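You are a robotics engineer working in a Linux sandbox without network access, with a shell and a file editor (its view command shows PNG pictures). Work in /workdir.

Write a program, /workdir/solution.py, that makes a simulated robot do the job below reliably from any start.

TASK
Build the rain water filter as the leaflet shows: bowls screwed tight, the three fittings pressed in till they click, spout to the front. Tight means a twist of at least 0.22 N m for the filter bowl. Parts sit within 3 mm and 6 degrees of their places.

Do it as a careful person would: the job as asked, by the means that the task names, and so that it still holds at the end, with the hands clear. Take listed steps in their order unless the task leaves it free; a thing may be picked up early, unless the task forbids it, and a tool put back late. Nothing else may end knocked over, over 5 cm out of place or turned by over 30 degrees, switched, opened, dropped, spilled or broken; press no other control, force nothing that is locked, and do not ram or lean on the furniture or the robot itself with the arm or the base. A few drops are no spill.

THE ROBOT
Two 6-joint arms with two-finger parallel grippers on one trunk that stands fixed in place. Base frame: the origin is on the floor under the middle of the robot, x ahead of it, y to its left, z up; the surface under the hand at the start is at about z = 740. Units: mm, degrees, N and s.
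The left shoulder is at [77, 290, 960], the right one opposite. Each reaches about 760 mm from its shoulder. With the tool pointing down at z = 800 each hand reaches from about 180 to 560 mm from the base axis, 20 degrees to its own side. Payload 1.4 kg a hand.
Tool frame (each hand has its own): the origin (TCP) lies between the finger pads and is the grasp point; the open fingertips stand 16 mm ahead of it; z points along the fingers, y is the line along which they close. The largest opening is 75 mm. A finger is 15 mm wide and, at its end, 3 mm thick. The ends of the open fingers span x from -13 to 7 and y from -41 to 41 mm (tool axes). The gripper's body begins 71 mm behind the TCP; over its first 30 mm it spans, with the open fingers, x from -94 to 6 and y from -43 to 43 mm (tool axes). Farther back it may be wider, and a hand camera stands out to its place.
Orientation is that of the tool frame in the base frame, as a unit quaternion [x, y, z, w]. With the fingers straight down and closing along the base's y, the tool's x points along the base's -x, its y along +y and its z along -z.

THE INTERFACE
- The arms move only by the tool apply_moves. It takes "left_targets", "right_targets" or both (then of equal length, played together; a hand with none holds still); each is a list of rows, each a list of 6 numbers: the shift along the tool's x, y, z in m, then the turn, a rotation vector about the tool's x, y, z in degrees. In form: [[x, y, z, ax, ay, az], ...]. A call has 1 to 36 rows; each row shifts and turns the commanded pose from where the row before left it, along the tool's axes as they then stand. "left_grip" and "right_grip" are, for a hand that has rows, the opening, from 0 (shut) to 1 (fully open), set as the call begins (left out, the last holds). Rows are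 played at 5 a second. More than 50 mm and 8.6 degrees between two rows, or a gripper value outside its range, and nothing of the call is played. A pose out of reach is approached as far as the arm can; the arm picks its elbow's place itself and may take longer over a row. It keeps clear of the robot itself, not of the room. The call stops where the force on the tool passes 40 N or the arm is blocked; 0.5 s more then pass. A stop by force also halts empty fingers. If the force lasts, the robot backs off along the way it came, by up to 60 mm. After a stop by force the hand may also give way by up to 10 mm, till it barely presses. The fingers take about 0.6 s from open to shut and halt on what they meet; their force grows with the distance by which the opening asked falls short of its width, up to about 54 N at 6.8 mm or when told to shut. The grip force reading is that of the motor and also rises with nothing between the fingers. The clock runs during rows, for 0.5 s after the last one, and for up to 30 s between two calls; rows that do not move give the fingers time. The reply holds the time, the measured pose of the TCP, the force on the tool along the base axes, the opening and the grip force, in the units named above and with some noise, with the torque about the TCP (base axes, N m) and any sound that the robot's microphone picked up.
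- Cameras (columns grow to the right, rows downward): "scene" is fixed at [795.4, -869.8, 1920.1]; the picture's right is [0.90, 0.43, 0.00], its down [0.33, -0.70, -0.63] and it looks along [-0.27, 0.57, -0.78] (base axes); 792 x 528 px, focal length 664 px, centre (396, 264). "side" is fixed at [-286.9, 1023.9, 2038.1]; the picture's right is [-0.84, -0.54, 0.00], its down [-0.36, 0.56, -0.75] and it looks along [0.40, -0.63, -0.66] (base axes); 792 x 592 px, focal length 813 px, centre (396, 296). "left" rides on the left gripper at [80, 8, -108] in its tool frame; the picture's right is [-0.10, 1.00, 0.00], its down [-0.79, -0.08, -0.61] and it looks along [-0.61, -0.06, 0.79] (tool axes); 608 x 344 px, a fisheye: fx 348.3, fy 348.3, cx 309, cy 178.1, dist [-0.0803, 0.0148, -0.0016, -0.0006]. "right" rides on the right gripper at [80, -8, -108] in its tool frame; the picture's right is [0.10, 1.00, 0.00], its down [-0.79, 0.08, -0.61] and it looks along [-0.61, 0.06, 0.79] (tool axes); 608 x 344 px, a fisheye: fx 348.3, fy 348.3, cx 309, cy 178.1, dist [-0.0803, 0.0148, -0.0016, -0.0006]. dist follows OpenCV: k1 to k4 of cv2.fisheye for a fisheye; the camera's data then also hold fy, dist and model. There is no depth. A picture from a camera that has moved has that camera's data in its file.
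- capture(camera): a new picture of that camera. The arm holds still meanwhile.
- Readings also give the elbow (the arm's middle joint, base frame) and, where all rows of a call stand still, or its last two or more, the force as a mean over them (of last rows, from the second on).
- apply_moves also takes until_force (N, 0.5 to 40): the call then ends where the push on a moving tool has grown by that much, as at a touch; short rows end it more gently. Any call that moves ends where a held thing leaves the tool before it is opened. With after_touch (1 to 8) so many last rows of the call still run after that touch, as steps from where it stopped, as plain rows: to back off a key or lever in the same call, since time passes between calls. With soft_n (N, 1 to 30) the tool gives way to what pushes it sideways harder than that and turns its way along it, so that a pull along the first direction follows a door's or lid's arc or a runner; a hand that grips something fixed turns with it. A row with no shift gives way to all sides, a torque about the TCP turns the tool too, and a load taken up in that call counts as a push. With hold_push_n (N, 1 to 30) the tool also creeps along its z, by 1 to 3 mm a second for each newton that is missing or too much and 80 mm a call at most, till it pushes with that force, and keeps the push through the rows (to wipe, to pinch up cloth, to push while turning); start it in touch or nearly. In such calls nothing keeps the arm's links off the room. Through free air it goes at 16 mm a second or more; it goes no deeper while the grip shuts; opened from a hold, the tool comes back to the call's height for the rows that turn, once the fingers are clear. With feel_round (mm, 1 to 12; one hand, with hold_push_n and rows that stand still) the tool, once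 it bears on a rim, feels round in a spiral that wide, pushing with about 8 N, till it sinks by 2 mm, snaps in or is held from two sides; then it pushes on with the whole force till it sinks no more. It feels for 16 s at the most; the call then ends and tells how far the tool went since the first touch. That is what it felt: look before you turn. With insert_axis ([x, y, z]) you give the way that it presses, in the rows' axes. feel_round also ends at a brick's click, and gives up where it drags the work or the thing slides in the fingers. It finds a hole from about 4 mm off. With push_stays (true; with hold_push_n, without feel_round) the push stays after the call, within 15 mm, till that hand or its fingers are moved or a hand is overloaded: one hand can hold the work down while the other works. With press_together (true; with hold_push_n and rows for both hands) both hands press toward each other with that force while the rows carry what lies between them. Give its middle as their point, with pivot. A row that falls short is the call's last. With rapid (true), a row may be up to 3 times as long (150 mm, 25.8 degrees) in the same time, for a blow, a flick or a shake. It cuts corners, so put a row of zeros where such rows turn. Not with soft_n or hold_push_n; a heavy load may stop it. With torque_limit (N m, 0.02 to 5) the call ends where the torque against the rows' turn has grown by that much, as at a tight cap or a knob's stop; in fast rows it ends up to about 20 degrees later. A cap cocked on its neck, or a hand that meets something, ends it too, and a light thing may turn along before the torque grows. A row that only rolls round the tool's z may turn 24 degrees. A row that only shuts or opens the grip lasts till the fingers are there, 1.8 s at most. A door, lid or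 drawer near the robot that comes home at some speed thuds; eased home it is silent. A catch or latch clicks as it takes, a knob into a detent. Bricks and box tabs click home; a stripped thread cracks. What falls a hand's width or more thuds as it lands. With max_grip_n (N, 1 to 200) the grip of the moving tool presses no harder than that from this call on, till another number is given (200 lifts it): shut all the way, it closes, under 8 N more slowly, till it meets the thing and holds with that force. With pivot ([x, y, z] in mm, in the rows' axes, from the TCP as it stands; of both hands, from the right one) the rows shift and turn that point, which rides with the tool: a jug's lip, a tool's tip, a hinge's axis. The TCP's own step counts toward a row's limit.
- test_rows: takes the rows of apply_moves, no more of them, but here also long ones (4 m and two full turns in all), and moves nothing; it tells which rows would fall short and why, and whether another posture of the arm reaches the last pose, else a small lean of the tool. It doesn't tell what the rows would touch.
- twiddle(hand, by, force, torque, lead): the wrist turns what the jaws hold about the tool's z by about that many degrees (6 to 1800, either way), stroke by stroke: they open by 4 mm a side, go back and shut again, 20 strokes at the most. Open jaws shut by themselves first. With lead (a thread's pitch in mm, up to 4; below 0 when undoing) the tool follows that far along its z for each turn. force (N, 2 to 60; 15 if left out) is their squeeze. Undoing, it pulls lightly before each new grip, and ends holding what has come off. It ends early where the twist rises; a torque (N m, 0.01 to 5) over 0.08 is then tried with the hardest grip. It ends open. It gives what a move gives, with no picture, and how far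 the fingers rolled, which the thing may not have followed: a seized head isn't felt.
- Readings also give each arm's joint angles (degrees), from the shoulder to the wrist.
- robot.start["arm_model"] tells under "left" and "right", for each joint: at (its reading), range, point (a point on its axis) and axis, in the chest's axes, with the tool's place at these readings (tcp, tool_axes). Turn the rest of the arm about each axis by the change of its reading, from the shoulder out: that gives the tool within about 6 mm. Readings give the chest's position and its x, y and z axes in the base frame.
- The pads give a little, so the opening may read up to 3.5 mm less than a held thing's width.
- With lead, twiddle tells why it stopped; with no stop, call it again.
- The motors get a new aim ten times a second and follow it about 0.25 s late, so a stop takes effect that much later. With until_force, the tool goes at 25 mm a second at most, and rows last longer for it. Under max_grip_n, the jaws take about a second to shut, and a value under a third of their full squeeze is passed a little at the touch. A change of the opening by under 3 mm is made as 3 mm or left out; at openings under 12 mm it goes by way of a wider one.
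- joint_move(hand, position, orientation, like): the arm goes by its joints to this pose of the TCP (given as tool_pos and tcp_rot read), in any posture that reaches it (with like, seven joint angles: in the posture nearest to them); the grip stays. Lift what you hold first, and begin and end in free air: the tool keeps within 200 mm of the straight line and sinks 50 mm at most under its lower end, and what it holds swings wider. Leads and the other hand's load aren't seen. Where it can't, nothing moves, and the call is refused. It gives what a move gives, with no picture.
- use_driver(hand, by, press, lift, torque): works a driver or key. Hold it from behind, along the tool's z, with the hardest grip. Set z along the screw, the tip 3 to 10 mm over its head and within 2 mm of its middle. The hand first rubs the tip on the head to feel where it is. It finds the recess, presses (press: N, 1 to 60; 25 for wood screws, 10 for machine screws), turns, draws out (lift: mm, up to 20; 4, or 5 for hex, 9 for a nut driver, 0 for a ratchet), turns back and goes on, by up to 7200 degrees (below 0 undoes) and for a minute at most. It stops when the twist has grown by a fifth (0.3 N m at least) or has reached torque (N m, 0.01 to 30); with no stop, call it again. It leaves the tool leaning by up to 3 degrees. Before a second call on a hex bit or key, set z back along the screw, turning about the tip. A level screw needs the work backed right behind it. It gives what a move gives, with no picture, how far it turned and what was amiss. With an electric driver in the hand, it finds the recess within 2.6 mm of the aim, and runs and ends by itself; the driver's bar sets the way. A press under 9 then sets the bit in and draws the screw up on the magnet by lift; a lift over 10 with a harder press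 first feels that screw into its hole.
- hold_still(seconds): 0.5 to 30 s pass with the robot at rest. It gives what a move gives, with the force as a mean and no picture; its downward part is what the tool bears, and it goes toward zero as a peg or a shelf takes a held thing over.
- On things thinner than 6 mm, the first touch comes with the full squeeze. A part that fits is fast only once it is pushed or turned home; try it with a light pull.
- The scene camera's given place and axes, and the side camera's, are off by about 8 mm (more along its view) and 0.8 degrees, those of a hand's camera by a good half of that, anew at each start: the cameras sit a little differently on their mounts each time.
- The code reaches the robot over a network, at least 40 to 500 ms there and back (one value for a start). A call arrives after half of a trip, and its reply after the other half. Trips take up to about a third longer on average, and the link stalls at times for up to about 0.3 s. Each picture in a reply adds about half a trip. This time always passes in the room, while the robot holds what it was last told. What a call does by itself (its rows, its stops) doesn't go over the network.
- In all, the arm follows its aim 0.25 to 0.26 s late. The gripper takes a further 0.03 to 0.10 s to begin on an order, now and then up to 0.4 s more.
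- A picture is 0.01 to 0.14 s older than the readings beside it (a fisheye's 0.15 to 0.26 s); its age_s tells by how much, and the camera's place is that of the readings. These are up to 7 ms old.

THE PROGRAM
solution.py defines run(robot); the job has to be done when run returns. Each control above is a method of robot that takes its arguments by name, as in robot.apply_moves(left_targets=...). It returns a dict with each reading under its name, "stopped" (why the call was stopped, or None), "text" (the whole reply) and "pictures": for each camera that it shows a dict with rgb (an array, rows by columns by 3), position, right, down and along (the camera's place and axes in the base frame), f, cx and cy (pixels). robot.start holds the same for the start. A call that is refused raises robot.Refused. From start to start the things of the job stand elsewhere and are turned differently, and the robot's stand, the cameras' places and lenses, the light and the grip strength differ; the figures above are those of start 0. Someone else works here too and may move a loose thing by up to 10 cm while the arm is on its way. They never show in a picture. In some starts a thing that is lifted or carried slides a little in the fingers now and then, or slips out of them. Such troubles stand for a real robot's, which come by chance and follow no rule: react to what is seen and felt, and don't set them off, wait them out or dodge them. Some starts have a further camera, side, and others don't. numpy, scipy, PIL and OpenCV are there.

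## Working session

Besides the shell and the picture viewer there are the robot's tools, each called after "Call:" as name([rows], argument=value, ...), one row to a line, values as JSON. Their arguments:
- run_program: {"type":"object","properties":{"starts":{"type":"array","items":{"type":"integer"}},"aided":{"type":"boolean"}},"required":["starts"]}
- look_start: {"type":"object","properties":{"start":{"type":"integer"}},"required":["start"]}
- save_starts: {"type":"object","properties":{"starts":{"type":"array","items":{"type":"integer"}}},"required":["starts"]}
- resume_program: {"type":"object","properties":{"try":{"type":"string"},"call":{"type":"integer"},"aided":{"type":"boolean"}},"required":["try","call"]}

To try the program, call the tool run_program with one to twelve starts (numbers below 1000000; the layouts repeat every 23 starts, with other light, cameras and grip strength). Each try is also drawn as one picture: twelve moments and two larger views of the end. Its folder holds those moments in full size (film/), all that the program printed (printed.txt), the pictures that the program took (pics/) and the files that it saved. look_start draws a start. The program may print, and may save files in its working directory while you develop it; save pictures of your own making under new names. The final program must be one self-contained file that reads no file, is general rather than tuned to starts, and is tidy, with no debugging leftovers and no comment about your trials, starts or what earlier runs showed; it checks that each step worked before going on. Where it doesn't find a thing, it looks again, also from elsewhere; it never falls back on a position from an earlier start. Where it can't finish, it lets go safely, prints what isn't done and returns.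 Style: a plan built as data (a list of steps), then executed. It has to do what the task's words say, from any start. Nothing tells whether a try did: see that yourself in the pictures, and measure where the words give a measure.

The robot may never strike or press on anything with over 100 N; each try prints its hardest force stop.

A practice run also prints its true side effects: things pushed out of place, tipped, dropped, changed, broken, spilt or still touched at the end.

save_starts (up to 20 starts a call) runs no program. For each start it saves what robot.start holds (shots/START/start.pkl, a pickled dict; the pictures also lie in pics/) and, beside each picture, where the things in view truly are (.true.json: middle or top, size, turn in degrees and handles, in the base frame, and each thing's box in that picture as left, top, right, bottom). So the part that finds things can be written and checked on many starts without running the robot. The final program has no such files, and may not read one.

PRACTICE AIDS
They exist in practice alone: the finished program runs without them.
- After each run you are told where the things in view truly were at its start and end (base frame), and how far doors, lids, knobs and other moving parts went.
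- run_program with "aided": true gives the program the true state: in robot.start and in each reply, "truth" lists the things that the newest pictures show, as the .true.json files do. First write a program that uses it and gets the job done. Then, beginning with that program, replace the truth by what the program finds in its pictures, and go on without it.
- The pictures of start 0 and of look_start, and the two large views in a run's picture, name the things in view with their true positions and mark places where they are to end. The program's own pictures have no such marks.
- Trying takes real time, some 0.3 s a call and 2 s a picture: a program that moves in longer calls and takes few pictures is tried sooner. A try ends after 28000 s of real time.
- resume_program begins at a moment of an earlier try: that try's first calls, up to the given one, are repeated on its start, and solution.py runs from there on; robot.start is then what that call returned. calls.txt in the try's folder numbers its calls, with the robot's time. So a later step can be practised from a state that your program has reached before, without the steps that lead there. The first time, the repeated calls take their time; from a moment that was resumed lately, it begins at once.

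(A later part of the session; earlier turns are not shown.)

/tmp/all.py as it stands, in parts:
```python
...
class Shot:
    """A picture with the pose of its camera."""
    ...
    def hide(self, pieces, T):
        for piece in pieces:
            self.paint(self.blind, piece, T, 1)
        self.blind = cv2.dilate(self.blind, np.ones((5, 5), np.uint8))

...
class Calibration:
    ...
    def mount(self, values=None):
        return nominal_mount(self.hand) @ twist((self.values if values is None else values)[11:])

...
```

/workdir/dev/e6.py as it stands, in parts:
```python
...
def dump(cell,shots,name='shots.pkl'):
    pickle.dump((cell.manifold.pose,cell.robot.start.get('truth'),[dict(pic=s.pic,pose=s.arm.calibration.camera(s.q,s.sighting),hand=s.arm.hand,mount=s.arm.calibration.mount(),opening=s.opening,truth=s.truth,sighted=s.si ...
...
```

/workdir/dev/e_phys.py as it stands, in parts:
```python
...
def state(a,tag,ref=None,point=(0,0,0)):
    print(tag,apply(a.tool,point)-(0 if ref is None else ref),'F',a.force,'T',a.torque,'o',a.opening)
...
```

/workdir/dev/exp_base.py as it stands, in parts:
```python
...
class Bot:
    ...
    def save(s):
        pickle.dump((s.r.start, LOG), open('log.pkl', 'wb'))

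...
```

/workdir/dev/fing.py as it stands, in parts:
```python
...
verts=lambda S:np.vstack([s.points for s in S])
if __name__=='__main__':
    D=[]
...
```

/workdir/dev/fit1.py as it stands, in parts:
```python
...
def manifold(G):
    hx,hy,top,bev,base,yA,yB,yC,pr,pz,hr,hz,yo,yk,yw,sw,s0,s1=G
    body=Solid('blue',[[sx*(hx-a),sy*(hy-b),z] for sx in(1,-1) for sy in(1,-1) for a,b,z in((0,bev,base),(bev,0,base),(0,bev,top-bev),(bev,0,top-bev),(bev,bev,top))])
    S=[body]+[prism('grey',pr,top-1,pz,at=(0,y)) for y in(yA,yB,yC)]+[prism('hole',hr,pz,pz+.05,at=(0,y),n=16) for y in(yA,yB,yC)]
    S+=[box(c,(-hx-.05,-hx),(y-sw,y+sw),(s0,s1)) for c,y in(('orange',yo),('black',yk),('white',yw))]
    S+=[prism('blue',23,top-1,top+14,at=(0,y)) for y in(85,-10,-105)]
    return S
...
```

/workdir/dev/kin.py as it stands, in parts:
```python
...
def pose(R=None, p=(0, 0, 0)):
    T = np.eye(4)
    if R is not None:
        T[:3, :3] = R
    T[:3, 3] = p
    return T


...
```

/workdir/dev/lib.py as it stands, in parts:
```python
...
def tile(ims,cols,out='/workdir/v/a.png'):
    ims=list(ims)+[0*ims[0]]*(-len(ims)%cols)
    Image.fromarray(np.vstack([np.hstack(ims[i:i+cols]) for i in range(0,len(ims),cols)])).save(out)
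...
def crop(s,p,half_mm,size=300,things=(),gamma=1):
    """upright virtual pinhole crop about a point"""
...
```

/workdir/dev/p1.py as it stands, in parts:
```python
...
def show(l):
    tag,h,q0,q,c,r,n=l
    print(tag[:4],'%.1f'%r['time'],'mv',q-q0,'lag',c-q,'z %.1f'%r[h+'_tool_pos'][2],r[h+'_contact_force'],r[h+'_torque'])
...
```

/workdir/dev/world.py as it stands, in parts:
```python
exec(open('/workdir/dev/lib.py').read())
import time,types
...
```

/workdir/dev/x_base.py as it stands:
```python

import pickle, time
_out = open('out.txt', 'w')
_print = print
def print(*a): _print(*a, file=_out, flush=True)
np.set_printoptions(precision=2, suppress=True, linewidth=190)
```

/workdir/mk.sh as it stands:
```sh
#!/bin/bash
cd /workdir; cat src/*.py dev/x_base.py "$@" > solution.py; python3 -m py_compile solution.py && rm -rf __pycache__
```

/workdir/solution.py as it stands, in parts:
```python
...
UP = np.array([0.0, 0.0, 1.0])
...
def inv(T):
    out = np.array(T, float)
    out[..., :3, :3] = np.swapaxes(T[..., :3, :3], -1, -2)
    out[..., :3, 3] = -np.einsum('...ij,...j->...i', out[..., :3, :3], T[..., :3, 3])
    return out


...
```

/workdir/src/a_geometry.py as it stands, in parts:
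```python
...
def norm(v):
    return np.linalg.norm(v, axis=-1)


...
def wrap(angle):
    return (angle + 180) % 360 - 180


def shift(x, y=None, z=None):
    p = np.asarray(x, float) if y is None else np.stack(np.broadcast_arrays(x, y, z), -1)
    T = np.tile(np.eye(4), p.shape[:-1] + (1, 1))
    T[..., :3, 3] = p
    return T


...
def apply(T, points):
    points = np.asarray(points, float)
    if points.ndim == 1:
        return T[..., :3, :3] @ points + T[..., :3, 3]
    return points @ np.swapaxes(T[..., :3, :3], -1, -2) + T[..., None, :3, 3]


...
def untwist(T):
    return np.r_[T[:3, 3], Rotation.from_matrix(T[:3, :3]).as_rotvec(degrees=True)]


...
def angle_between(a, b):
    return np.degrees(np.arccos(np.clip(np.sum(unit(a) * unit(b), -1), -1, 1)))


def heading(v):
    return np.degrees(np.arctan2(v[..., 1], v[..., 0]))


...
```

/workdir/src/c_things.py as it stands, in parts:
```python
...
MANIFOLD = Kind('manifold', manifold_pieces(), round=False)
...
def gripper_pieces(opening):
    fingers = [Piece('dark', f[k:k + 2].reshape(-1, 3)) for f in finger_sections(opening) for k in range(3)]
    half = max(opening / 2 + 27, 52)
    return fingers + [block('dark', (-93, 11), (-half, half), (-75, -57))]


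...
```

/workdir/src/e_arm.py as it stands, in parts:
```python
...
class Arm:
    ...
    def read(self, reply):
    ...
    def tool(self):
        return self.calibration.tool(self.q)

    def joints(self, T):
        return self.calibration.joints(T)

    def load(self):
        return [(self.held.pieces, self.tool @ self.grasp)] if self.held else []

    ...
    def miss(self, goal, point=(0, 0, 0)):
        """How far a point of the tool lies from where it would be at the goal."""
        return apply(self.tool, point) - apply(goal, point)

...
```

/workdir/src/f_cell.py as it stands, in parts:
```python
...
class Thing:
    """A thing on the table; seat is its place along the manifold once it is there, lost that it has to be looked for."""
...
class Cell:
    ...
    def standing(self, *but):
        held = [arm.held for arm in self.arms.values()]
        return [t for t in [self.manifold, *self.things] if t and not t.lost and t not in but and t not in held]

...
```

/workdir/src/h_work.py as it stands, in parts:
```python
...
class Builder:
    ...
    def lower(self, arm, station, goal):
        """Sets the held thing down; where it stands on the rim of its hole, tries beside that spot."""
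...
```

```bash
cd /workdir; export OMP_NUM_THREADS=1 OPENBLAS_NUM_THREADS=1
cat > dev/x_log.py <<'E'
import base64,zlib,traceback
NAMES={'seal':'rubber seal','bowl':'filter bowl','gauge':'pressure gauge','spout':'outlet spout'}
ALL={k.name:k for k,_ in INVENTORY}
class Spy:
    def __init__(s,r):
        s.r=r;s.n=0;s.t=r.start.get('time',0);s.truth=r.start.get('truth');s.pics=0;s.start=r.start;s.Refused=r.Refused
    def __getattr__(s,name):
        f=getattr(s.r,name)
        def call(**k):
            s.n+=1;rep=f(**k);s.t=rep.get('time',s.t)
            if name=='capture':s.truth=rep.get('truth');s.pics+=1
            if rep.get('stopped'):log('STOP',rep['stopped'])
            for l in rep.get('text','').splitlines():
                if l.lower().startswith('heard'):log(l)
            return rep
        return call
SPY=None;CELL_=None
def log(*a):print('%4d %4.0f'%(SPY.n,SPY.t),*a)
def r1(v):return str(np.round(v,1).tolist()).replace(' ','')
def to_true():
    M=CELL_.manifold.pose;return shift(490+50*round((M[0,3]-490)/50),10+50*round((M[1,3]-10)/50),740)@inv(M)
def versus(kind,pose):
    P=to_true()@pose;c=apply(P,kind.middle);T=[t for t in SPY.truth or [] if t['name']==NAMES.get(kind.name,kind.name)]
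    me='at%s tilt%d'%(str(np.round(c).astype(int).tolist()).replace(' ',''),round(angle_between(P[:3,2],UP)))+('' if kind.round else ' yaw%d'%wrap(heading(P[:3,0])+90))
    if not T:return me
    t=min(T,key=lambda t:norm(c-t['centre']));return me+' | true-est%s tilt%d'%(r1(t['centre']-c),t['tilt'])+('' if kind.round else ' yaw%d'%t['yaw'])
FITS=[]
_fit=fit_thing
def fit_thing(*a,**k):
    f=_fit(*a,**k);FITS.append(f);del FITS[:-3];return f
def sh(n=1):return ' '.join('%d/%d'%(f.agreeing,f.expected) for f in FITS[-n:])
def wrapm(cls,name,before=None,after=None):
    old=getattr(cls,name)
    def new(self,*a,**k):
        if before:before(self,*a,**k)
        r=old(self,*a,**k)
        if after:after(self,r,*a,**k)
        return r
    setattr(cls,name,new)
def hd(h):
    T=h.station.pose@h.tool
    return '%s q%s tilt%d roll%d o%d%s'%(h.arm.hand[0],str(np.round(h.arm.joints(T)).astype(int).tolist()).replace(' ',''),angle_between(T[:3,2],-UP),90-angle_between(T[:3,1],UP),h.opening,'' if h.way[2]>.999 else ' back')
def save_state(b):
    c=b.cell
    st=dict(M=c.manifold.pose,things=[(t.kind.name,t.pose,t.seat,t.fast,t.lost) for t in c.things],labels={y:k.name for y,k in b.labels.items()},
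      arms={h:dict({k:getattr(a,k) for k in('lag','way','trim','tints','synced','aim','reading','opening')},cal=(a.calibration.values,a.calibration.spread,a.calibration.sightings,a.calibration.finger_sightings)) for h,a in c.arms.items()})
    pickle.dump(st,open('state_%d.pkl'%SPY.n,'wb'))
def step_in(name):
    def f(b,kind,y):
        log('==',name,kind.name,y,'cpu%d'%time.process_time());save_state(b)
    return f
for _n in('clear','place','screw','press'):wrapm(Builder,_n,step_in(_n))
wrapm(Builder,'take',lambda b,t,h:log(' take',t.kind.name,hd(h)))
wrapm(Builder,'grip',lambda b,k,h,g,*a:log('  aim',versus(k,g@inv(h.tool)),sh()),lambda b,r,k,h,g,*a:log('  gripped %.1f miss'%h.arm.opening,r1(h.arm.miss(g)),hd(h) if h.station.lift==0 else ''))
wrapm(Builder,'check_hand',lambda b,a:setattr(b,'g0',a.grasp),lambda b,s,a:log('  inhand',r1(untwist(a.grasp@shift(a.held.kind.middle)@inv(b.g0@shift(a.held.kind.middle)))[[4]]),r1(apply(a.grasp,a.held.kind.middle)-apply(b.g0,a.held.kind.middle)),sh(2),'o%.1f'%a.opening,versus(a.held.kind,s.pose@inv(a.calibration.mount())@a.grasp),'bias',r1(apply(s.bias,a.tool[:3,3])-a.tool[:3,3]) if s.sighting else None))
def lower_in(b,a,st,g):
    log('  lower',hd(b.way_out[a]),'to',r1((to_true()@st.pose)[:3,3]));b.cell.goal=(g,a.grasp[:3,3])
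wrapm(Builder,'lower',lower_in,lambda b,r,a,st,g:log('   down',r1(a.miss(g,a.grasp[:3,3])),'F',r1(a.force)))
def pushed(a,r,f,p,q):
    log('   push',f,r1(apply(inv(CELL_.manifold.pose)@a.tool,p)),'F',r1(a.force))
wrapm(Arm,'push',None,pushed)
wrapm(Builder,'confirm',None,lambda b,r,a,t,*x:log('  confirm',versus(t.kind,t.pose),sh()))
def swung(b,r,a,g,s,e,f=0):
    if r>.3:log('   swing %.0f torque %.2f'%(e,r),r1(a.miss(g(e))))
    b.swings=getattr(b,'swings',[])+[(e-s,r)]
wrapm(Builder,'swing',None,swung)
def screwed(b,r,k,y):log('  turned',sum(d for d,_ in b.swings if d<0),'free torque',r1(np.percentile([t*100 for d,t in b.swings if d<-10],[10,50,90])))
wrapm(Builder,'screw',lambda b,k,y:setattr(b,'swings',[]),screwed)
wrapm(Builder,'recover',lambda b:log(' recover'))
wrapm(Watcher,'seek',lambda w,t:log(' SEEK',t.kind.name,versus(t.kind,t.pose),sh()),lambda w,r,t:log('  found',versus(t.kind,t.pose),sh()))
def surveyed(w,labels):
    log('survey',[k.name[:4] for k in labels.values()],'pics',SPY.pics,'sightings',[len(a.calibration.sightings) for a in w.cell.arms.values()]);SPY.truth=[t for T in SEEN[::-1] for t in T]
    print('   ',[(t.kind.name[:5],versus(t.kind,t.pose).split('true-est')[-1].split(' ')[0]) for t in w.cell.things]);BUILDER.labels=labels
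SEEN=[]
wrapm(Watcher,'survey',None,surveyed)
def looked(c,s,a):
    SEEN.append(SPY.truth or [])
    pickle.dump(dict(pose=s.pose,mount=a.calibration.mount(),opening=a.opening,hand=a.hand,M=c.manifold.pose,truth=SPY.truth,held=a.held and (a.held.kind.name,a.grasp),things=[(t.kind.name,t.pose) for t in c.standing(c.manifold)]),open('look_%d.pkl'%SPY.n,'wb'))
wrapm(Cell,'look',None,looked)
STATE=globals().get('STATE')
def built(b,r,robot):
    global CELL_,BUILDER
    CELL_,BUILDER=b.cell,b
    if STATE:
        st=pickle.loads(zlib.decompress(base64.b64decode(STATE)));c=b.cell;c.manifold=Thing(MANIFOLD,st['M']);c.things=[Thing(ALL[n],*x) for n,*x in st['things']]
        for h,d in st['arms'].items():
            a=c.arms[h];k=a.calibration;k.values,k.spread,k.sightings,k.finger_sightings=d.pop('cal');a.__dict__.update(d)
        b.labels={y:ALL[n] for y,n in st['labels'].items()};b.watcher.survey=lambda:b.labels
wrapm(Builder,'__init__',None,built)
_run=run
def run(robot):
    global SPY
    SPY=Spy(robot)
    if STATE:
        SPY.start=robot.hold_still(seconds=.5);SPY.n=CALL+1
    try:_run(SPY)
    except Exception:print(traceback.format_exc())
    log('END pics',SPY.pics,'cpu%d'%time.process_time())
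E
cat > resume.sh <<'E'
#!/bin/bash
# resume.sh RUN CALL [dev files]
cd /workdir; r=$1; c=$2; shift; shift
python3 -c "
import base64,zlib
print('STATE=%r;CALL=$c'%base64.b64encode(zlib.compress(open('runs/$r/state_$c.pkl','rb').read())).decode())" > /tmp/state.py
./mk.sh /tmp/state.py dev/x_log.py "$@"
E
chmod +x resume.sh; ./mk.sh dev/x_log.py
```

```text
(no output)
```

Call:
run_program(starts=[13], aided=true)

```text
start 13: the program ran to its end; ended at 4032 s after 1639 calls; force stops 0; side effects: none; picture: runs/017_start13/film.png
truly, at the start (base frame, mm): rubber seal middle [292.0, 122.0, 759.0], turned -87.0 degrees; pleated cartridge middle [538.0, 212.0, 781.0], turned 41.0 degrees; rubber seal middle [297.0, 32.0, 759.0], turned -87.0 degrees; carbon cartridge middle [630.0, 287.0, 781.0], turned 23.0 degrees; rubber seal middle [302.0, -58.0, 759.0], turned -87.0 degrees; resin cartridge middle [435.0, 291.0, 781.0], turned 178.0 degrees; filter bowl middle [544.0, -361.0, 789.0], turned -78.0 degrees; filter bowl middle [518.0, -472.0, 789.0], turned -86.0 degrees; filter bowl middle [439.0, -372.0, 789.0], turned -80.0 degrees; hose tail middle [371.0, -49.0, 750.0], turned 73.0 degrees; pressure gauge middle [561.0, -573.0, 760.0], turned -165.0 degrees; outlet spout middle [310.0, -301.0, 775.0], turned -28.0 degrees; seal rest middle [297.0, 32.0, 748.0], turned -87.0 degrees; fittings holder middle [317.0, -217.0, 751.0], turned -88.0 degrees
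truly, at the end (base frame, mm): rubber seal middle [490.0, -99.0, 775.0], turned 22.0 degrees; pleated cartridge middle [489.0, -5.0, 813.0], turned 161.0 degrees; rubber seal middle [490.0, -5.0, 775.0], turned -161.0 degrees; carbon cartridge middle [491.0, -100.0, 813.0], turned -18.0 degrees; rubber seal middle [490.0, -195.0, 775.0], turned -162.0 degrees; resin cartridge middle [490.0, -195.0, 813.0], turned 66.0 degrees; filter bowl middle [490.0, -100.0, 827.0], turned -85.0 degrees; filter bowl middle [490.0, -195.0, 827.0], turned -95.0 degrees; filter bowl middle [490.0, -5.0, 827.0], turned -89.0 degrees; hose tail middle [490.0, 107.0, 798.0], turned 85.0 degrees; pressure gauge middle [561.0, -573.0, 760.0], turned -165.0 degrees; outlet spout middle [310.0, -301.0, 775.0], turned -28.0 degrees; leaflet middle [712.0, -153.0, 873.0], turned -92.0 degrees; fittings holder middle [317.0, -217.0, 751.0], turned -88.0 degrees
```

```bash
cd /workdir; cat runs/017_start13/out.txt | cut -c1-230 | head -150; wc -l runs/017_start13/out.txt
```

```text
  46  105 survey ['plea', 'carb', 'resi'] pics 22 sightings [10, 9]
    [('leafl', '[16.7,-1.2,-6.0]'), ('bowl', '[0.3,1.2,-0.6]'), ('bowl', '[0.5,1.1,0.2]'), ('bowl', '[0.0,0.1,-0.7]'), ('pleat', '[-0.5,-0.8,-1.6]'), ('carbo', '[-1.1,-1.7,-2.9]'), ('resin', '[0.1,-0.9,-0.4]'), ('seal ', '[0.9,-0.
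  46  105 == clear hose tail 197.0 cpu29
  46  105 == clear gauge 150.0 cpu29
  46  105 == clear spout -178.0 cpu30
  46  105 == place seal -105.0 cpu31
  46  105  take seal r q[40,28,119,24,93,41] tilt7 roll0 o27
  49  139   aim at[301,-58,758] tilt0 | true-est[1.2,0.2,0.7] tilt0 119/153
  51  144   gripped 4.2 miss [0.2,0.1,-1.3] 
  54  152   inhand [-0.4] [-2.0,-0.3,-0.2] 134/149 133/148 o4.2 at[491,-197,826] tilt1 | true-est[1.1,-1.1,-2.4] tilt0 bias [-0.1,-0.2,-0.1]
  54  152   lower r q[11,39,93,45,97,86] tilt7 roll0 o27 to [490.0,-195.0,786.8]
  58  163    down [0.2,0.1,3.4] F [2.1,-1.4,6.9]
  63  171   confirm at[490,-195,776] tilt0 | true-est[0.2,-0.2,-1.1] tilt0 90/97
  63  171 == place seal -10.0 cpu33
  63  171  take seal r q[69,57,66,53,88,-111] tilt0 roll0 o27
  66  186   aim at[292,122,759] tilt0 | true-est[-0.4,-0.9,0.0] tilt0 139/152
  69  194   gripped 4.2 miss [-0.0,0.5,1.0] 
  73  210   inhand [-0.0] [-2.4,-0.1,-0.9] 126/145 124/145 o4.2 at[491,-101,823] tilt1 | true-est[1.2,-1.6,-2.5] tilt1 bias [0.6,0.0,0.0]
  73  210   lower r q[19,45,82,50,89,87] tilt0 roll0 o27 to [490.0,-100.0,786.8]
  77  221    down [0.2,-0.1,1.2] F [0.5,-1.1,5.3]
  82  229   confirm at[490,-99,777] tilt0 | true-est[0.4,0.5,-1.5] tilt0 89/102
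  82  229 == place seal 85.0 cpu35
  82  229  take seal r q[51,38,101,32,94,50] tilt7 roll0 o27
  85  234   aim at[296,32,759] tilt0 | true-est[1.0,-0.7,0.4] tilt0 131/155
  87  240   gripped 4.0 miss [0.9,1.6,-1.3] 
  90  247   inhand [0.8] [-2.9,-0.3,-0.3] 131/145 135/150 o4.0 at[491,-7,828] tilt1 | true-est[1.9,-1.1,-2.6] tilt1 bias [0.1,0.4,0.0]
  90  247   lower r q[33,56,61,61,96,101] tilt7 roll0 o27 to [490.0,-5.0,786.8]
  93  255    down [-0.3,-0.3,3.5] F [2.8,0.1,6.0]
  98  263   confirm at[490,-5,776] tilt0 | true-est[0.2,-0.0,-1.5] tilt0 87/97
  98  263 == place resin cartridge -105.0 cpu37
  98  263  take resin cartridge l q[16,24,124,14,132,69] tilt45 roll0 o58
 105  286   aim at[434,293,782] tilt0 | true-est[0.8,-1.7,-1.2] tilt0 200/224
 107  291   gripped 35.1 miss [0.3,-0.2,-0.8] 
 110  302   inhand [-0.1] [-1.2,-0.1,1.8] 81/100 83/100 o35.1 at[491,-194,858] tilt1 | true-est[-1.2,2.9,-0.3] tilt1 bias None
 110  302   lower l q[50,63,49,19,87,-1] tilt44 roll0 o58 to [490.0,-195.0,772.8]
 116  317    push 3 [0.3,-107.1,32.2] F [7.1,-7.3,4.9]
 116  317    down [0.3,-2.1,-0.6] F [7.1,-7.3,4.9]
 121  325   confirm at[490,-195,815] tilt0 | true-est[-0.3,0.4,-1.9] tilt0 57/72
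 121  325 == place carbon cartridge -10.0 cpu38
 121  325  take carbon cartridge l q[2,48,82,9,93,5] tilt37 roll0 o58
 126  337   aim at[632,289,785] tilt0 | true-est[-2.0,-2.3,-3.8] tilt0 183/219
 129  345   gripped 34.5 miss [0.6,1.0,1.1] 
 132  355   inhand [0.3] [-0.9,-0.2,0.3] 110/135 106/132 o34.5 at[487,-102,859] tilt1 | true-est[-0.2,1.2,-0.2] tilt1 bias [0.2,-0.3,0.6]
 132  355   lower l q[45,49,70,18,93,7] tilt37 roll0 o58 to [490.0,-100.0,772.8]
 136  365    push 3 [0.2,-10.7,31.8] F [-0.3,1.3,5.4]
 136  365    down [-0.0,-0.3,-1.5] F [-0.3,1.3,5.4]
 141  373   confirm at[490,-100,814] tilt0 | true-est[1.0,-0.1,-0.8] tilt0 71/92
 141  373 == place pleated cartridge 85.0 cpu40
 141  373  take pleated cartridge l q[1,52,73,51,74,92] tilt15 roll0 o58
 147  391   aim at[538,214,782] tilt0 | true-est[-0.1,-1.7,-1.4] tilt0 181/250
 151  402   gripped 34.5 miss [1.0,-0.5,0.5] 
 155  419   inhand [1.2] [1.2,-0.0,0.5] 58/113 62/113 o34.5 at[490,-7,861] tilt1 | true-est[0.8,-0.1,-0.4] tilt0 bias [0.4,1.0,-0.6]
 155  419   lower l q[45,54,59,58,103,-105] tilt15 roll0 o58 to [490.0,-5.0,772.8]
 161  435    push 3 [0.2,87.0,33.4] F [1.5,0.6,2.8]
 161  435    down [-0.4,0.9,1.2] F [1.5,0.6,2.8]
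 166  442   confirm at[490,-5,816] tilt0 | true-est[-0.8,-0.1,-2.9] tilt0 73/108
 166  442 == place bowl 85.0 cpu41
 166  442  take bowl r q[-13,19,127,1,84,-10] tilt30 roll0 o75
 169  456   aim at[438,-373,789] tilt0 | true-est[1.3,0.7,-0.5] tilt0 103/174
 172  463   gripped 54.5 miss [-0.7,0.3,-1.1] 
 175  474   inhand [-2.0] [-0.9,-0.1,1.5] 97/198 95/197 o54.5 at[486,-2,919] tilt1 | true-est[2.2,-0.2,0.1] tilt1 bias [0.6,0.7,0.8]
 175  474   lower r q[38,43,76,34,107,35] tilt30 roll0 o75 to [490.0,-5.0,786.8]
 183  496    down [-0.9,-0.3,-0.7] F [-0.2,-1.1,4.4]
 188  504  SEEK bowl at[490,-5,836] tilt0 | true-est[0.1,0.1,0.3] tilt0 70/168
 194  514   found at[490,-5,836] tilt0 | true-est[0.4,-0.1,0.4] tilt0 275/403
 194  514   confirm at[490,-5,836] tilt0 | true-est[0.4,-0.1,0.4] tilt0 275/403
 194  514 == screw bowl 85.0 cpu46
 196  524   aim at[490,-5,836] tilt0 | true-est[-0.0,0.0,0.4] tilt0 275/403
 199  532   gripped 54.7 miss [-0.3,-0.0,-0.9] r q[30,49,67,45,63,-55] tilt30 roll0 o75
 272  714    swing -30 torque 0.67 [5.0,10.6,-0.9]
 277  722    swing -2 torque 0.73 [0.1,2.1,1.1]
 278  724    swing -3 torque 0.84 [0.2,2.1,1.0]
 283  732   confirm at[490,-6,831] tilt0 | true-est[0.0,0.5,-3.7] tilt0 73/168
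 283  732   turned -1113.0 free torque [11.0,14.0,17.0]
 283  732 == place bowl -10.0 cpu50
 283  732  take bowl r q[-8,48,75,39,89,-3] tilt15 roll0 o75
 285  740   aim at[544,-362,790] tilt0 | true-est[-0.4,0.8,-1.2] tilt0 102/188
 288  748   gripped 54.9 miss [-0.5,0.2,-1.5] 
 291  757   inhand [-1.6] [0.2,-0.1,-0.6] 76/194 75/191 o54.9 at[489,-96,921] tilt2 | true-est[2.4,-0.1,-0.8] tilt1 bias [-0.4,0.9,0.3]
 291  757   lower r q[26,42,75,47,95,25] tilt14 roll0 o75 to [490.0,-100.0,786.8]
 299  780    down [-1.0,-0.9,0.2] F [-1.0,-2.2,3.8]
 304  788   confirm at[490,-100,835] tilt0 | true-est[0.1,0.1,0.6] tilt0 75/178
 304  788 == screw bowl -10.0 cpu51
 306  797   aim at[490,-100,835] tilt0 | true-est[-0.0,0.0,0.6] tilt0 34/41
 308  803   gripped 55.1 miss [-0.5,0.3,-0.7] r q[27,49,64,60,82,-62] tilt7 roll0 o75
 381  985    swing -30 torque 0.72 [-3.4,-7.7,-0.9]
 387  995    swing -3 torque 0.48 [0.2,-3.2,-0.6]
 388  996    swing -4 torque 0.64 [0.2,-3.2,-0.6]
 389  998    swing -6 torque 0.77 [0.0,-3.1,-0.9]
 390  999    swing -8 torque 0.81 [-0.1,-3.6,-0.8]
 395 1007   confirm at[490,-101,829] tilt0 | true-est[-0.0,1.1,-2.2] tilt0 76/140
 395 1007   turned -1117.5 free torque [9.0,12.0,13.0]
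 395 1007 == place bowl -105.0 cpu55
 395 1007  take bowl r q[-21,49,74,40,85,-19] tilt15 roll0 o75
 397 1014   aim at[517,-474,791] tilt0 | true-est[0.8,2.2,-1.5] tilt0 106/182
 401 1024   gripped 54.9 miss [0.1,-0.4,-0.9] 
 404 1033   inhand [-2.0] [-0.1,-0.0,-1.0] 84/187 87/186 o54.9 at[484,-195,920] tilt1 | true-est[1.7,-0.1,-1.1] tilt2 bias [-0.0,-0.3,0.0]
 404 1033   lower r q[14,35,87,41,93,14] tilt15 roll0 o75 to [490.0,-195.0,786.8]
 412 1055    down [-1.8,-0.3,0.3] F [-0.2,-1.2,4.7]
 417 1063   confirm at[490,-195,836] tilt0 | true-est[0.4,0.1,-0.2] tilt0 92/172
 417 1063 == screw bowl -105.0 cpu56
 419 1072   aim at[490,-195,836] tilt0 | true-est[-0.0,0.0,-0.2] tilt0 92/172
 421 1078   gripped 55.1 miss [-0.6,-0.7,-1.3] r q[16,41,79,55,82,-73] tilt7 roll0 o75
 494 1261    swing -30 torque 1.04 [-0.2,-2.5,2.9]
 499 1269    swing -2 torque 0.34 [-0.1,-4.2,3.8]
 500 1271    swing -3 torque 0.53 [-0.2,-4.3,3.6]
 501 1272    swing -4 torque 0.80 [-0.0,-4.2,2.9]
 502 1273    swing -6 torque 1.04 [0.1,-4.5,2.6]
 507 1282   confirm at[490,-196,827] tilt0 | true-est[0.2,1.1,-0.2] tilt0 63/137
 507 1282   turned -1116.0 free torque [9.0,12.0,14.8]
 507 1282 == place hose tail 197.0 cpu59
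 507 1282  take hose tail l q[40,45,102,8,48,-59] tilt45 roll0 o42
 514 1305   aim at[371,-49,750] tilt90 | true-est[0.4,0.0,-0.0] tilt90 81/110
 517 1313   gripped 18.5 miss [0.2,0.1,0.3] 
 521 1329   inhand [2.5] [0.8,-0.1,1.0] 19/23 20/23 o18.5 at[495,106,836] tilt2 | true-est[0.3,-0.6,-3.3] tilt1 bias [-1.2,-0.0,0.1]
 521 1329   lower l q[5,55,85,38,44,87] tilt44 roll0 o42 to [490.0,107.0,776.9]
 526 1342    push 3 [-1.2,195.6,37.5] F [-2.7,1.2,5.6]
 526 1342    down [0.1,-1.4,0.5] F [-2.7,1.2,5.6]
 531 1349   confirm at[490,107,800] tilt0 | true-est[0.1,-0.3,-1.3] tilt0 14/22
 531 1349 == press hose tail 197.0 cpu61
 534 1355   aim at[490,107,800] tilt0 | true-est[0.0,0.0,-1.3] tilt0 14/22
 537 1363   gripped 18.6 miss [-0.2,-0.6,-0.4] l q[20,48,76,52,89,95] tilt0 roll0 o42
 538 1365    push 6 [-0.9,196.5,34.6] F [0.3,1.0,8.6]
 539 1366    push 12 [-1.3,196.5,32.3] F [1.6,1.1,14.6]
 540 1367    push 17 [-2.7,196.9,30.7] F [0.4,0.7,19.5]
 541 1369 heard: snap
 541 1369    push 23 [-5.3,197.9,26.7] F [1.6,1.0,24.8]
 546 1377  SEEK hose tail at[490,107,798] tilt0 | true-est[0.2,-0.3,-0.4] tilt0 17/42
Trouble: the hose tail is nowhere to be seen.
 614 1542  recover
 616 1546 == place hose tail 197.0 cpu71
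 616 1546  SEEK hose tail at[490,107,798] tilt0 | true-est[0.2,-0.3,-0.4] tilt0 3/50
Trouble: the hose tail is nowhere to be seen.
 684 1711  recover
 686 1716 == place hose tail 197.0 cpu80
 686 1716  SEEK hose tail at[490,107,798] tilt0 | true-est[0.2,-0.3,-0.4] tilt0 4/51
Trouble: the hose tail is nowhere to be seen.
 754 1879  recover
 756 1884 == place gauge 150.0 cpu91
 756 1884  SEEK hose tail at[490,107,798] tilt0 | true-est[0.2,-0.3,-0.4] tilt0 7/43
Trouble: the hose tail is nowhere to be seen.
 824 2050  recover
 826 2055 == place gauge 150.0 cpu101
 826 2055  SEEK hose tail at[490,107,798] tilt0 | true-est[0.2,-0.3,-0.4] tilt0 4/50
Trouble: the hose tail is nowhere to be seen.
 894 2219  recover
 896 2223 == place gauge 150.0 cpu112
 896 2223  SEEK hose tail at[490,107,798] tilt0 | true-est[0.2,-0.3,-0.4] tilt0 13/35
Trouble: the hose tail is nowhere to be seen.
 964 2393  recover
238 runs/017_start13/out.txt
```

```bash
cd /workdir; export OMP_NUM_THREADS=1 OPENBLAS_NUM_THREADS=1
cat > dev/show.py <<'E'
"""show.py run kindname half_mm calls... : crops with overlay"""
exec(open('/workdir/dev/lib.py').read())
ALL={k.name:k for k,_ in INVENTORY}
def load_look(run,n):
    d=pickle.load(open(f'/workdir/runs/{run}/look_{n}.pkl','rb'));f=glob.glob(f'/workdir/runs/{run}/pics/{n:03d}_{d["hand"]}.png')
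    if not f:f=glob.glob(f'/workdir/runs/{run}/pics/{n-1:03d}_{d["hand"]}.png')
    pic=json.load(open(f[0][:-3]+'json'));pic['rgb']=np.array(Image.open(f[0]).convert('RGB'))
    s=Shot(pic,d['pose'],[]);s.hide(gripper_pieces(d['opening']),inv(d['mount']));s.rgb=pic['rgb'];s.d=d
    s.things=[(ALL[k],P) for k,P in d['things']]
    if d['held']:s.things.append((ALL[d['held'][0]],d['pose']@inv(d['mount'])@d['held'][1]))
    return s
def looks(run):return sorted(int(f.split('_')[-1][:-4]) for f in glob.glob(f'/workdir/runs/{run}/look_*.pkl'))
if __name__=='__main__':
    run,name,half=sys.argv[1:4];ims=[];L=looks(run)
    for n in sys.argv[4:]:
        n=max(k for k in L if k<=int(n));s=load_look(run,n)
        if name=='full':ims.append(s.rgb);continue
        if name[0]=='@':p=apply(s.d['M'],eval(name[1:]))
        else:
            c=[(k,P) for k,P in s.things if k.name.startswith(name)];k,P=c[-1] if s.d['held'] else min(c,key=lambda t:norm(t[1][:3,3]-apply(s.pose,(0,0,170))));p=apply(P,k.middle)
        im=crop(s,p,float(half),300,[(k.pieces,P) for k,P in s.things if norm(apply(P,k.middle)-p)<60]);cv2.putText(im,str(n),(3,14),0,.5,(255,255,0));ims.append(im)
    tile(ims,min(len(ims),2 if name=='full' else 4))
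E
python3 dev/show.py 017_start13 '@(0,197,60)' 55 521 531 534 546 548 550 552 554
```

```text
Traceback (most recent call last):
  File "/workdir/dev/show.py", line 16, in <module>
    n=max(k for k in L if k<=int(n));s=load_look(run,n)
                                       ~~~~~~~~~^^^^^^^
  File "/workdir/dev/show.py", line 7, in load_look
    pic=json.load(open(f[0][:-3]+'json'));pic['rgb']=np.array(Image.open(f[0]).convert('RGB'))
                       ~^^^
IndexError: list index out of range
```

View /workdir/v/a.png

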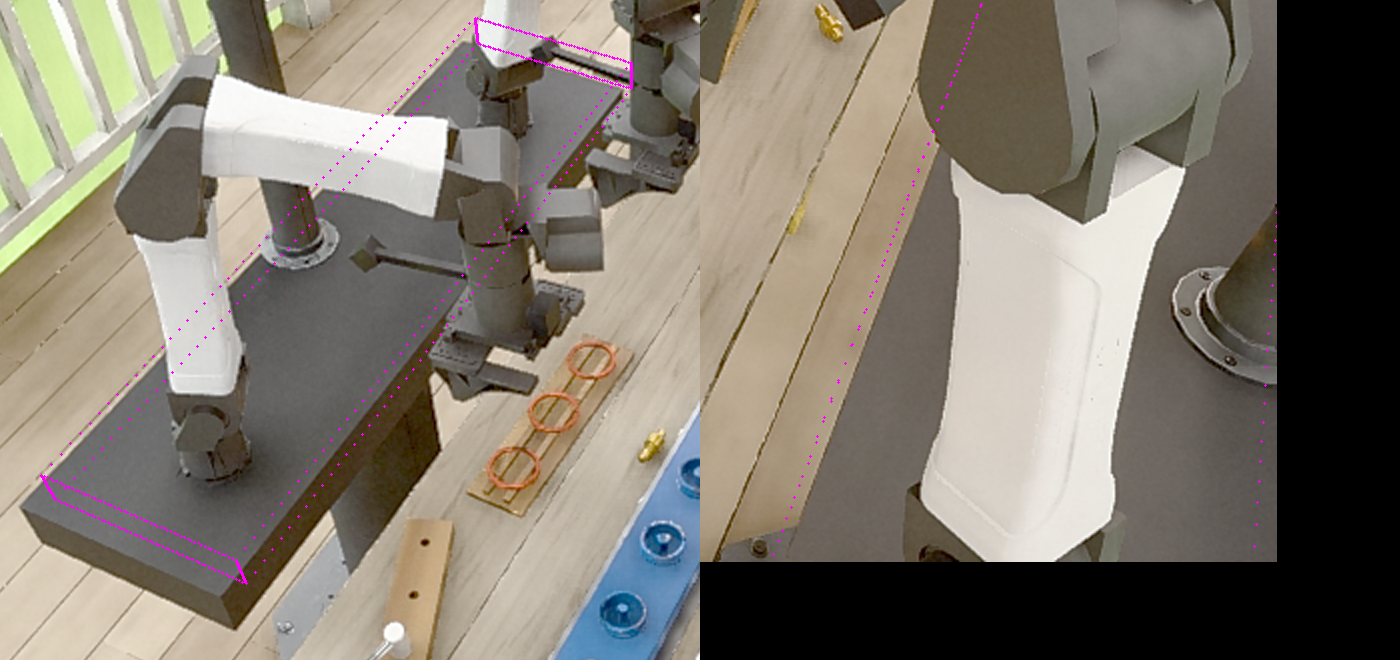

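```bash
cd /workdir; ls runs/017_start13/pics | wc -l; ls runs/017_start13/pics | grep png | sed -n '1,12p;50,70p' | tr '\n' ' '; echo; ls runs/017_start13/pics | tail -3; ls runs/017_start13 | grep look_ | sed 's/look_//;s/.pkl//' | sort -n | head -80 | tr '\n' ' '; head -8 runs/017_start13/calls.txt; du -sh runs/017_start13; df -h /workdir | tail -1
```

```text
1130
000_left.png 000_right.png 000_scene.png 000_side.png 004_left.png 006_left.png 009_left.png 012_left.png 014_left.png 017_left.png 020_left.png 022_left.png 1043_left.png 1045_left.png 1047_left.png 1049_left.png 1051_left.png 1053_left.png 1055_left.png 1057_left.png 1059_left.png 1061_left.png 1064_right.png 1066_right.png 1068_right.png 1070_right.png 1072_right.png 1075_right.png 1078_left.png 107_right.png 1080_left.png 1082_left.png 1084_left.png 
997_right.png
999_right.json
999_right.png
3 5 7 9 11 13 15 17 19 21 23 25 28 30 32 34 36 38 40 42 44 46 49 54 63 66 73 82 85 90 98 101 105 110 121 123 126 132 141 143 147 155 166 169 175 188 190 192 194 196 283 285 291 304 306 395 397 404 417 419 507 511 514 521 531 534 546 549 551 553 555 557 559 561 563 565 567 569 571 573 1 3.5 s apply_moves
2 6.4 s apply_moves
3 6.6 s capture
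4 9.8 s apply_moves
5 10.0 s capture
6 14.9 s apply_moves
7 15.1 s capture
8 20.5 s apply_moves
186M	runs/017_start13
/dev/vda        252G  2.7G   79G   4% /
```

```bash
cd /workdir; export OMP_NUM_THREADS=1 OPENBLAS_NUM_THREADS=1
python3 - <<'E'
p='dev/show.py';s=open(p).read()
a=s.index(";f=glob");b=s.index("    pic=json")
s=s[:a]+"""
    F=sorted(glob.glob(f'/workdir/runs/{run}/pics/*.png'),key=lambda f:int(f.split('/')[-1].split('_')[0]));L=looks(run);f=[F[L.index(n)-len(L)]]
"""+s[b:]
open(p,'w').write(s)
E
python3 dev/show.py 017_start13 '@(0,197,60)' 55 521 531 534 546 549 551 553 555
```

```text
(no output)
```

View /workdir/v/a.png

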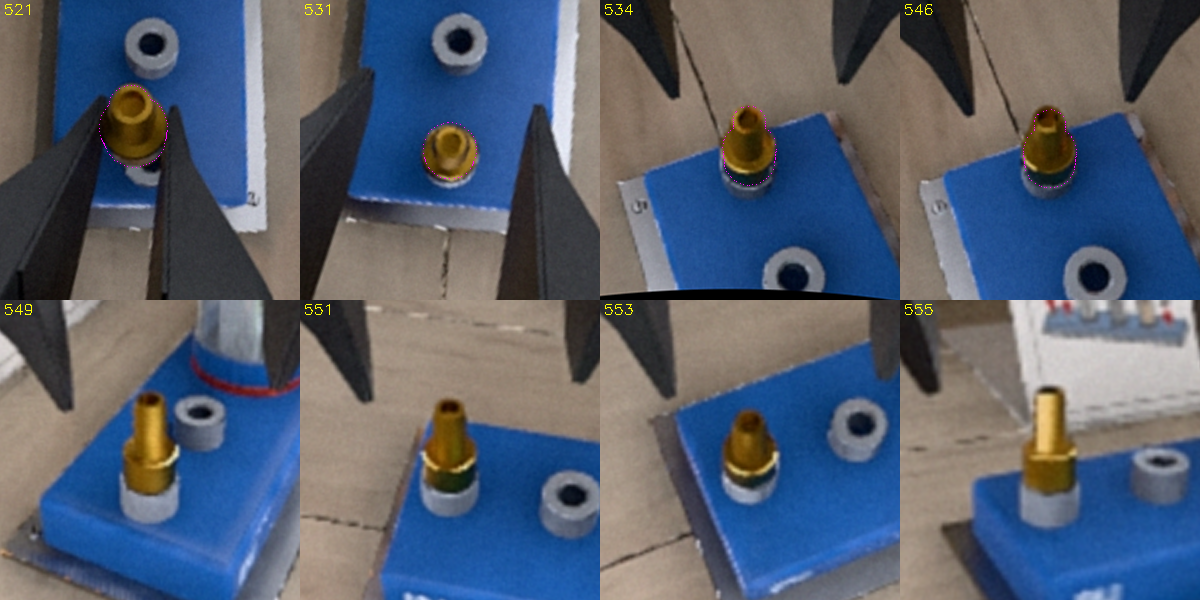

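```bash
cd /workdir; export OMP_NUM_THREADS=1 OPENBLAS_NUM_THREADS=1
python3 dev/show.py 017_start13 seal 45 54 73 90 98; cp v/a.png v/b.png; python3 dev/show.py 017_start13 bowl 75 175 188 283 291; python3 -c "
from PIL import Image;import numpy as np
Image.fromarray(np.vstack([np.array(Image.open('/workdir/v/%s.png'%n)) for n in 'ba'])).save('/workdir/v/a.png')"
```

```text
(no output)
```

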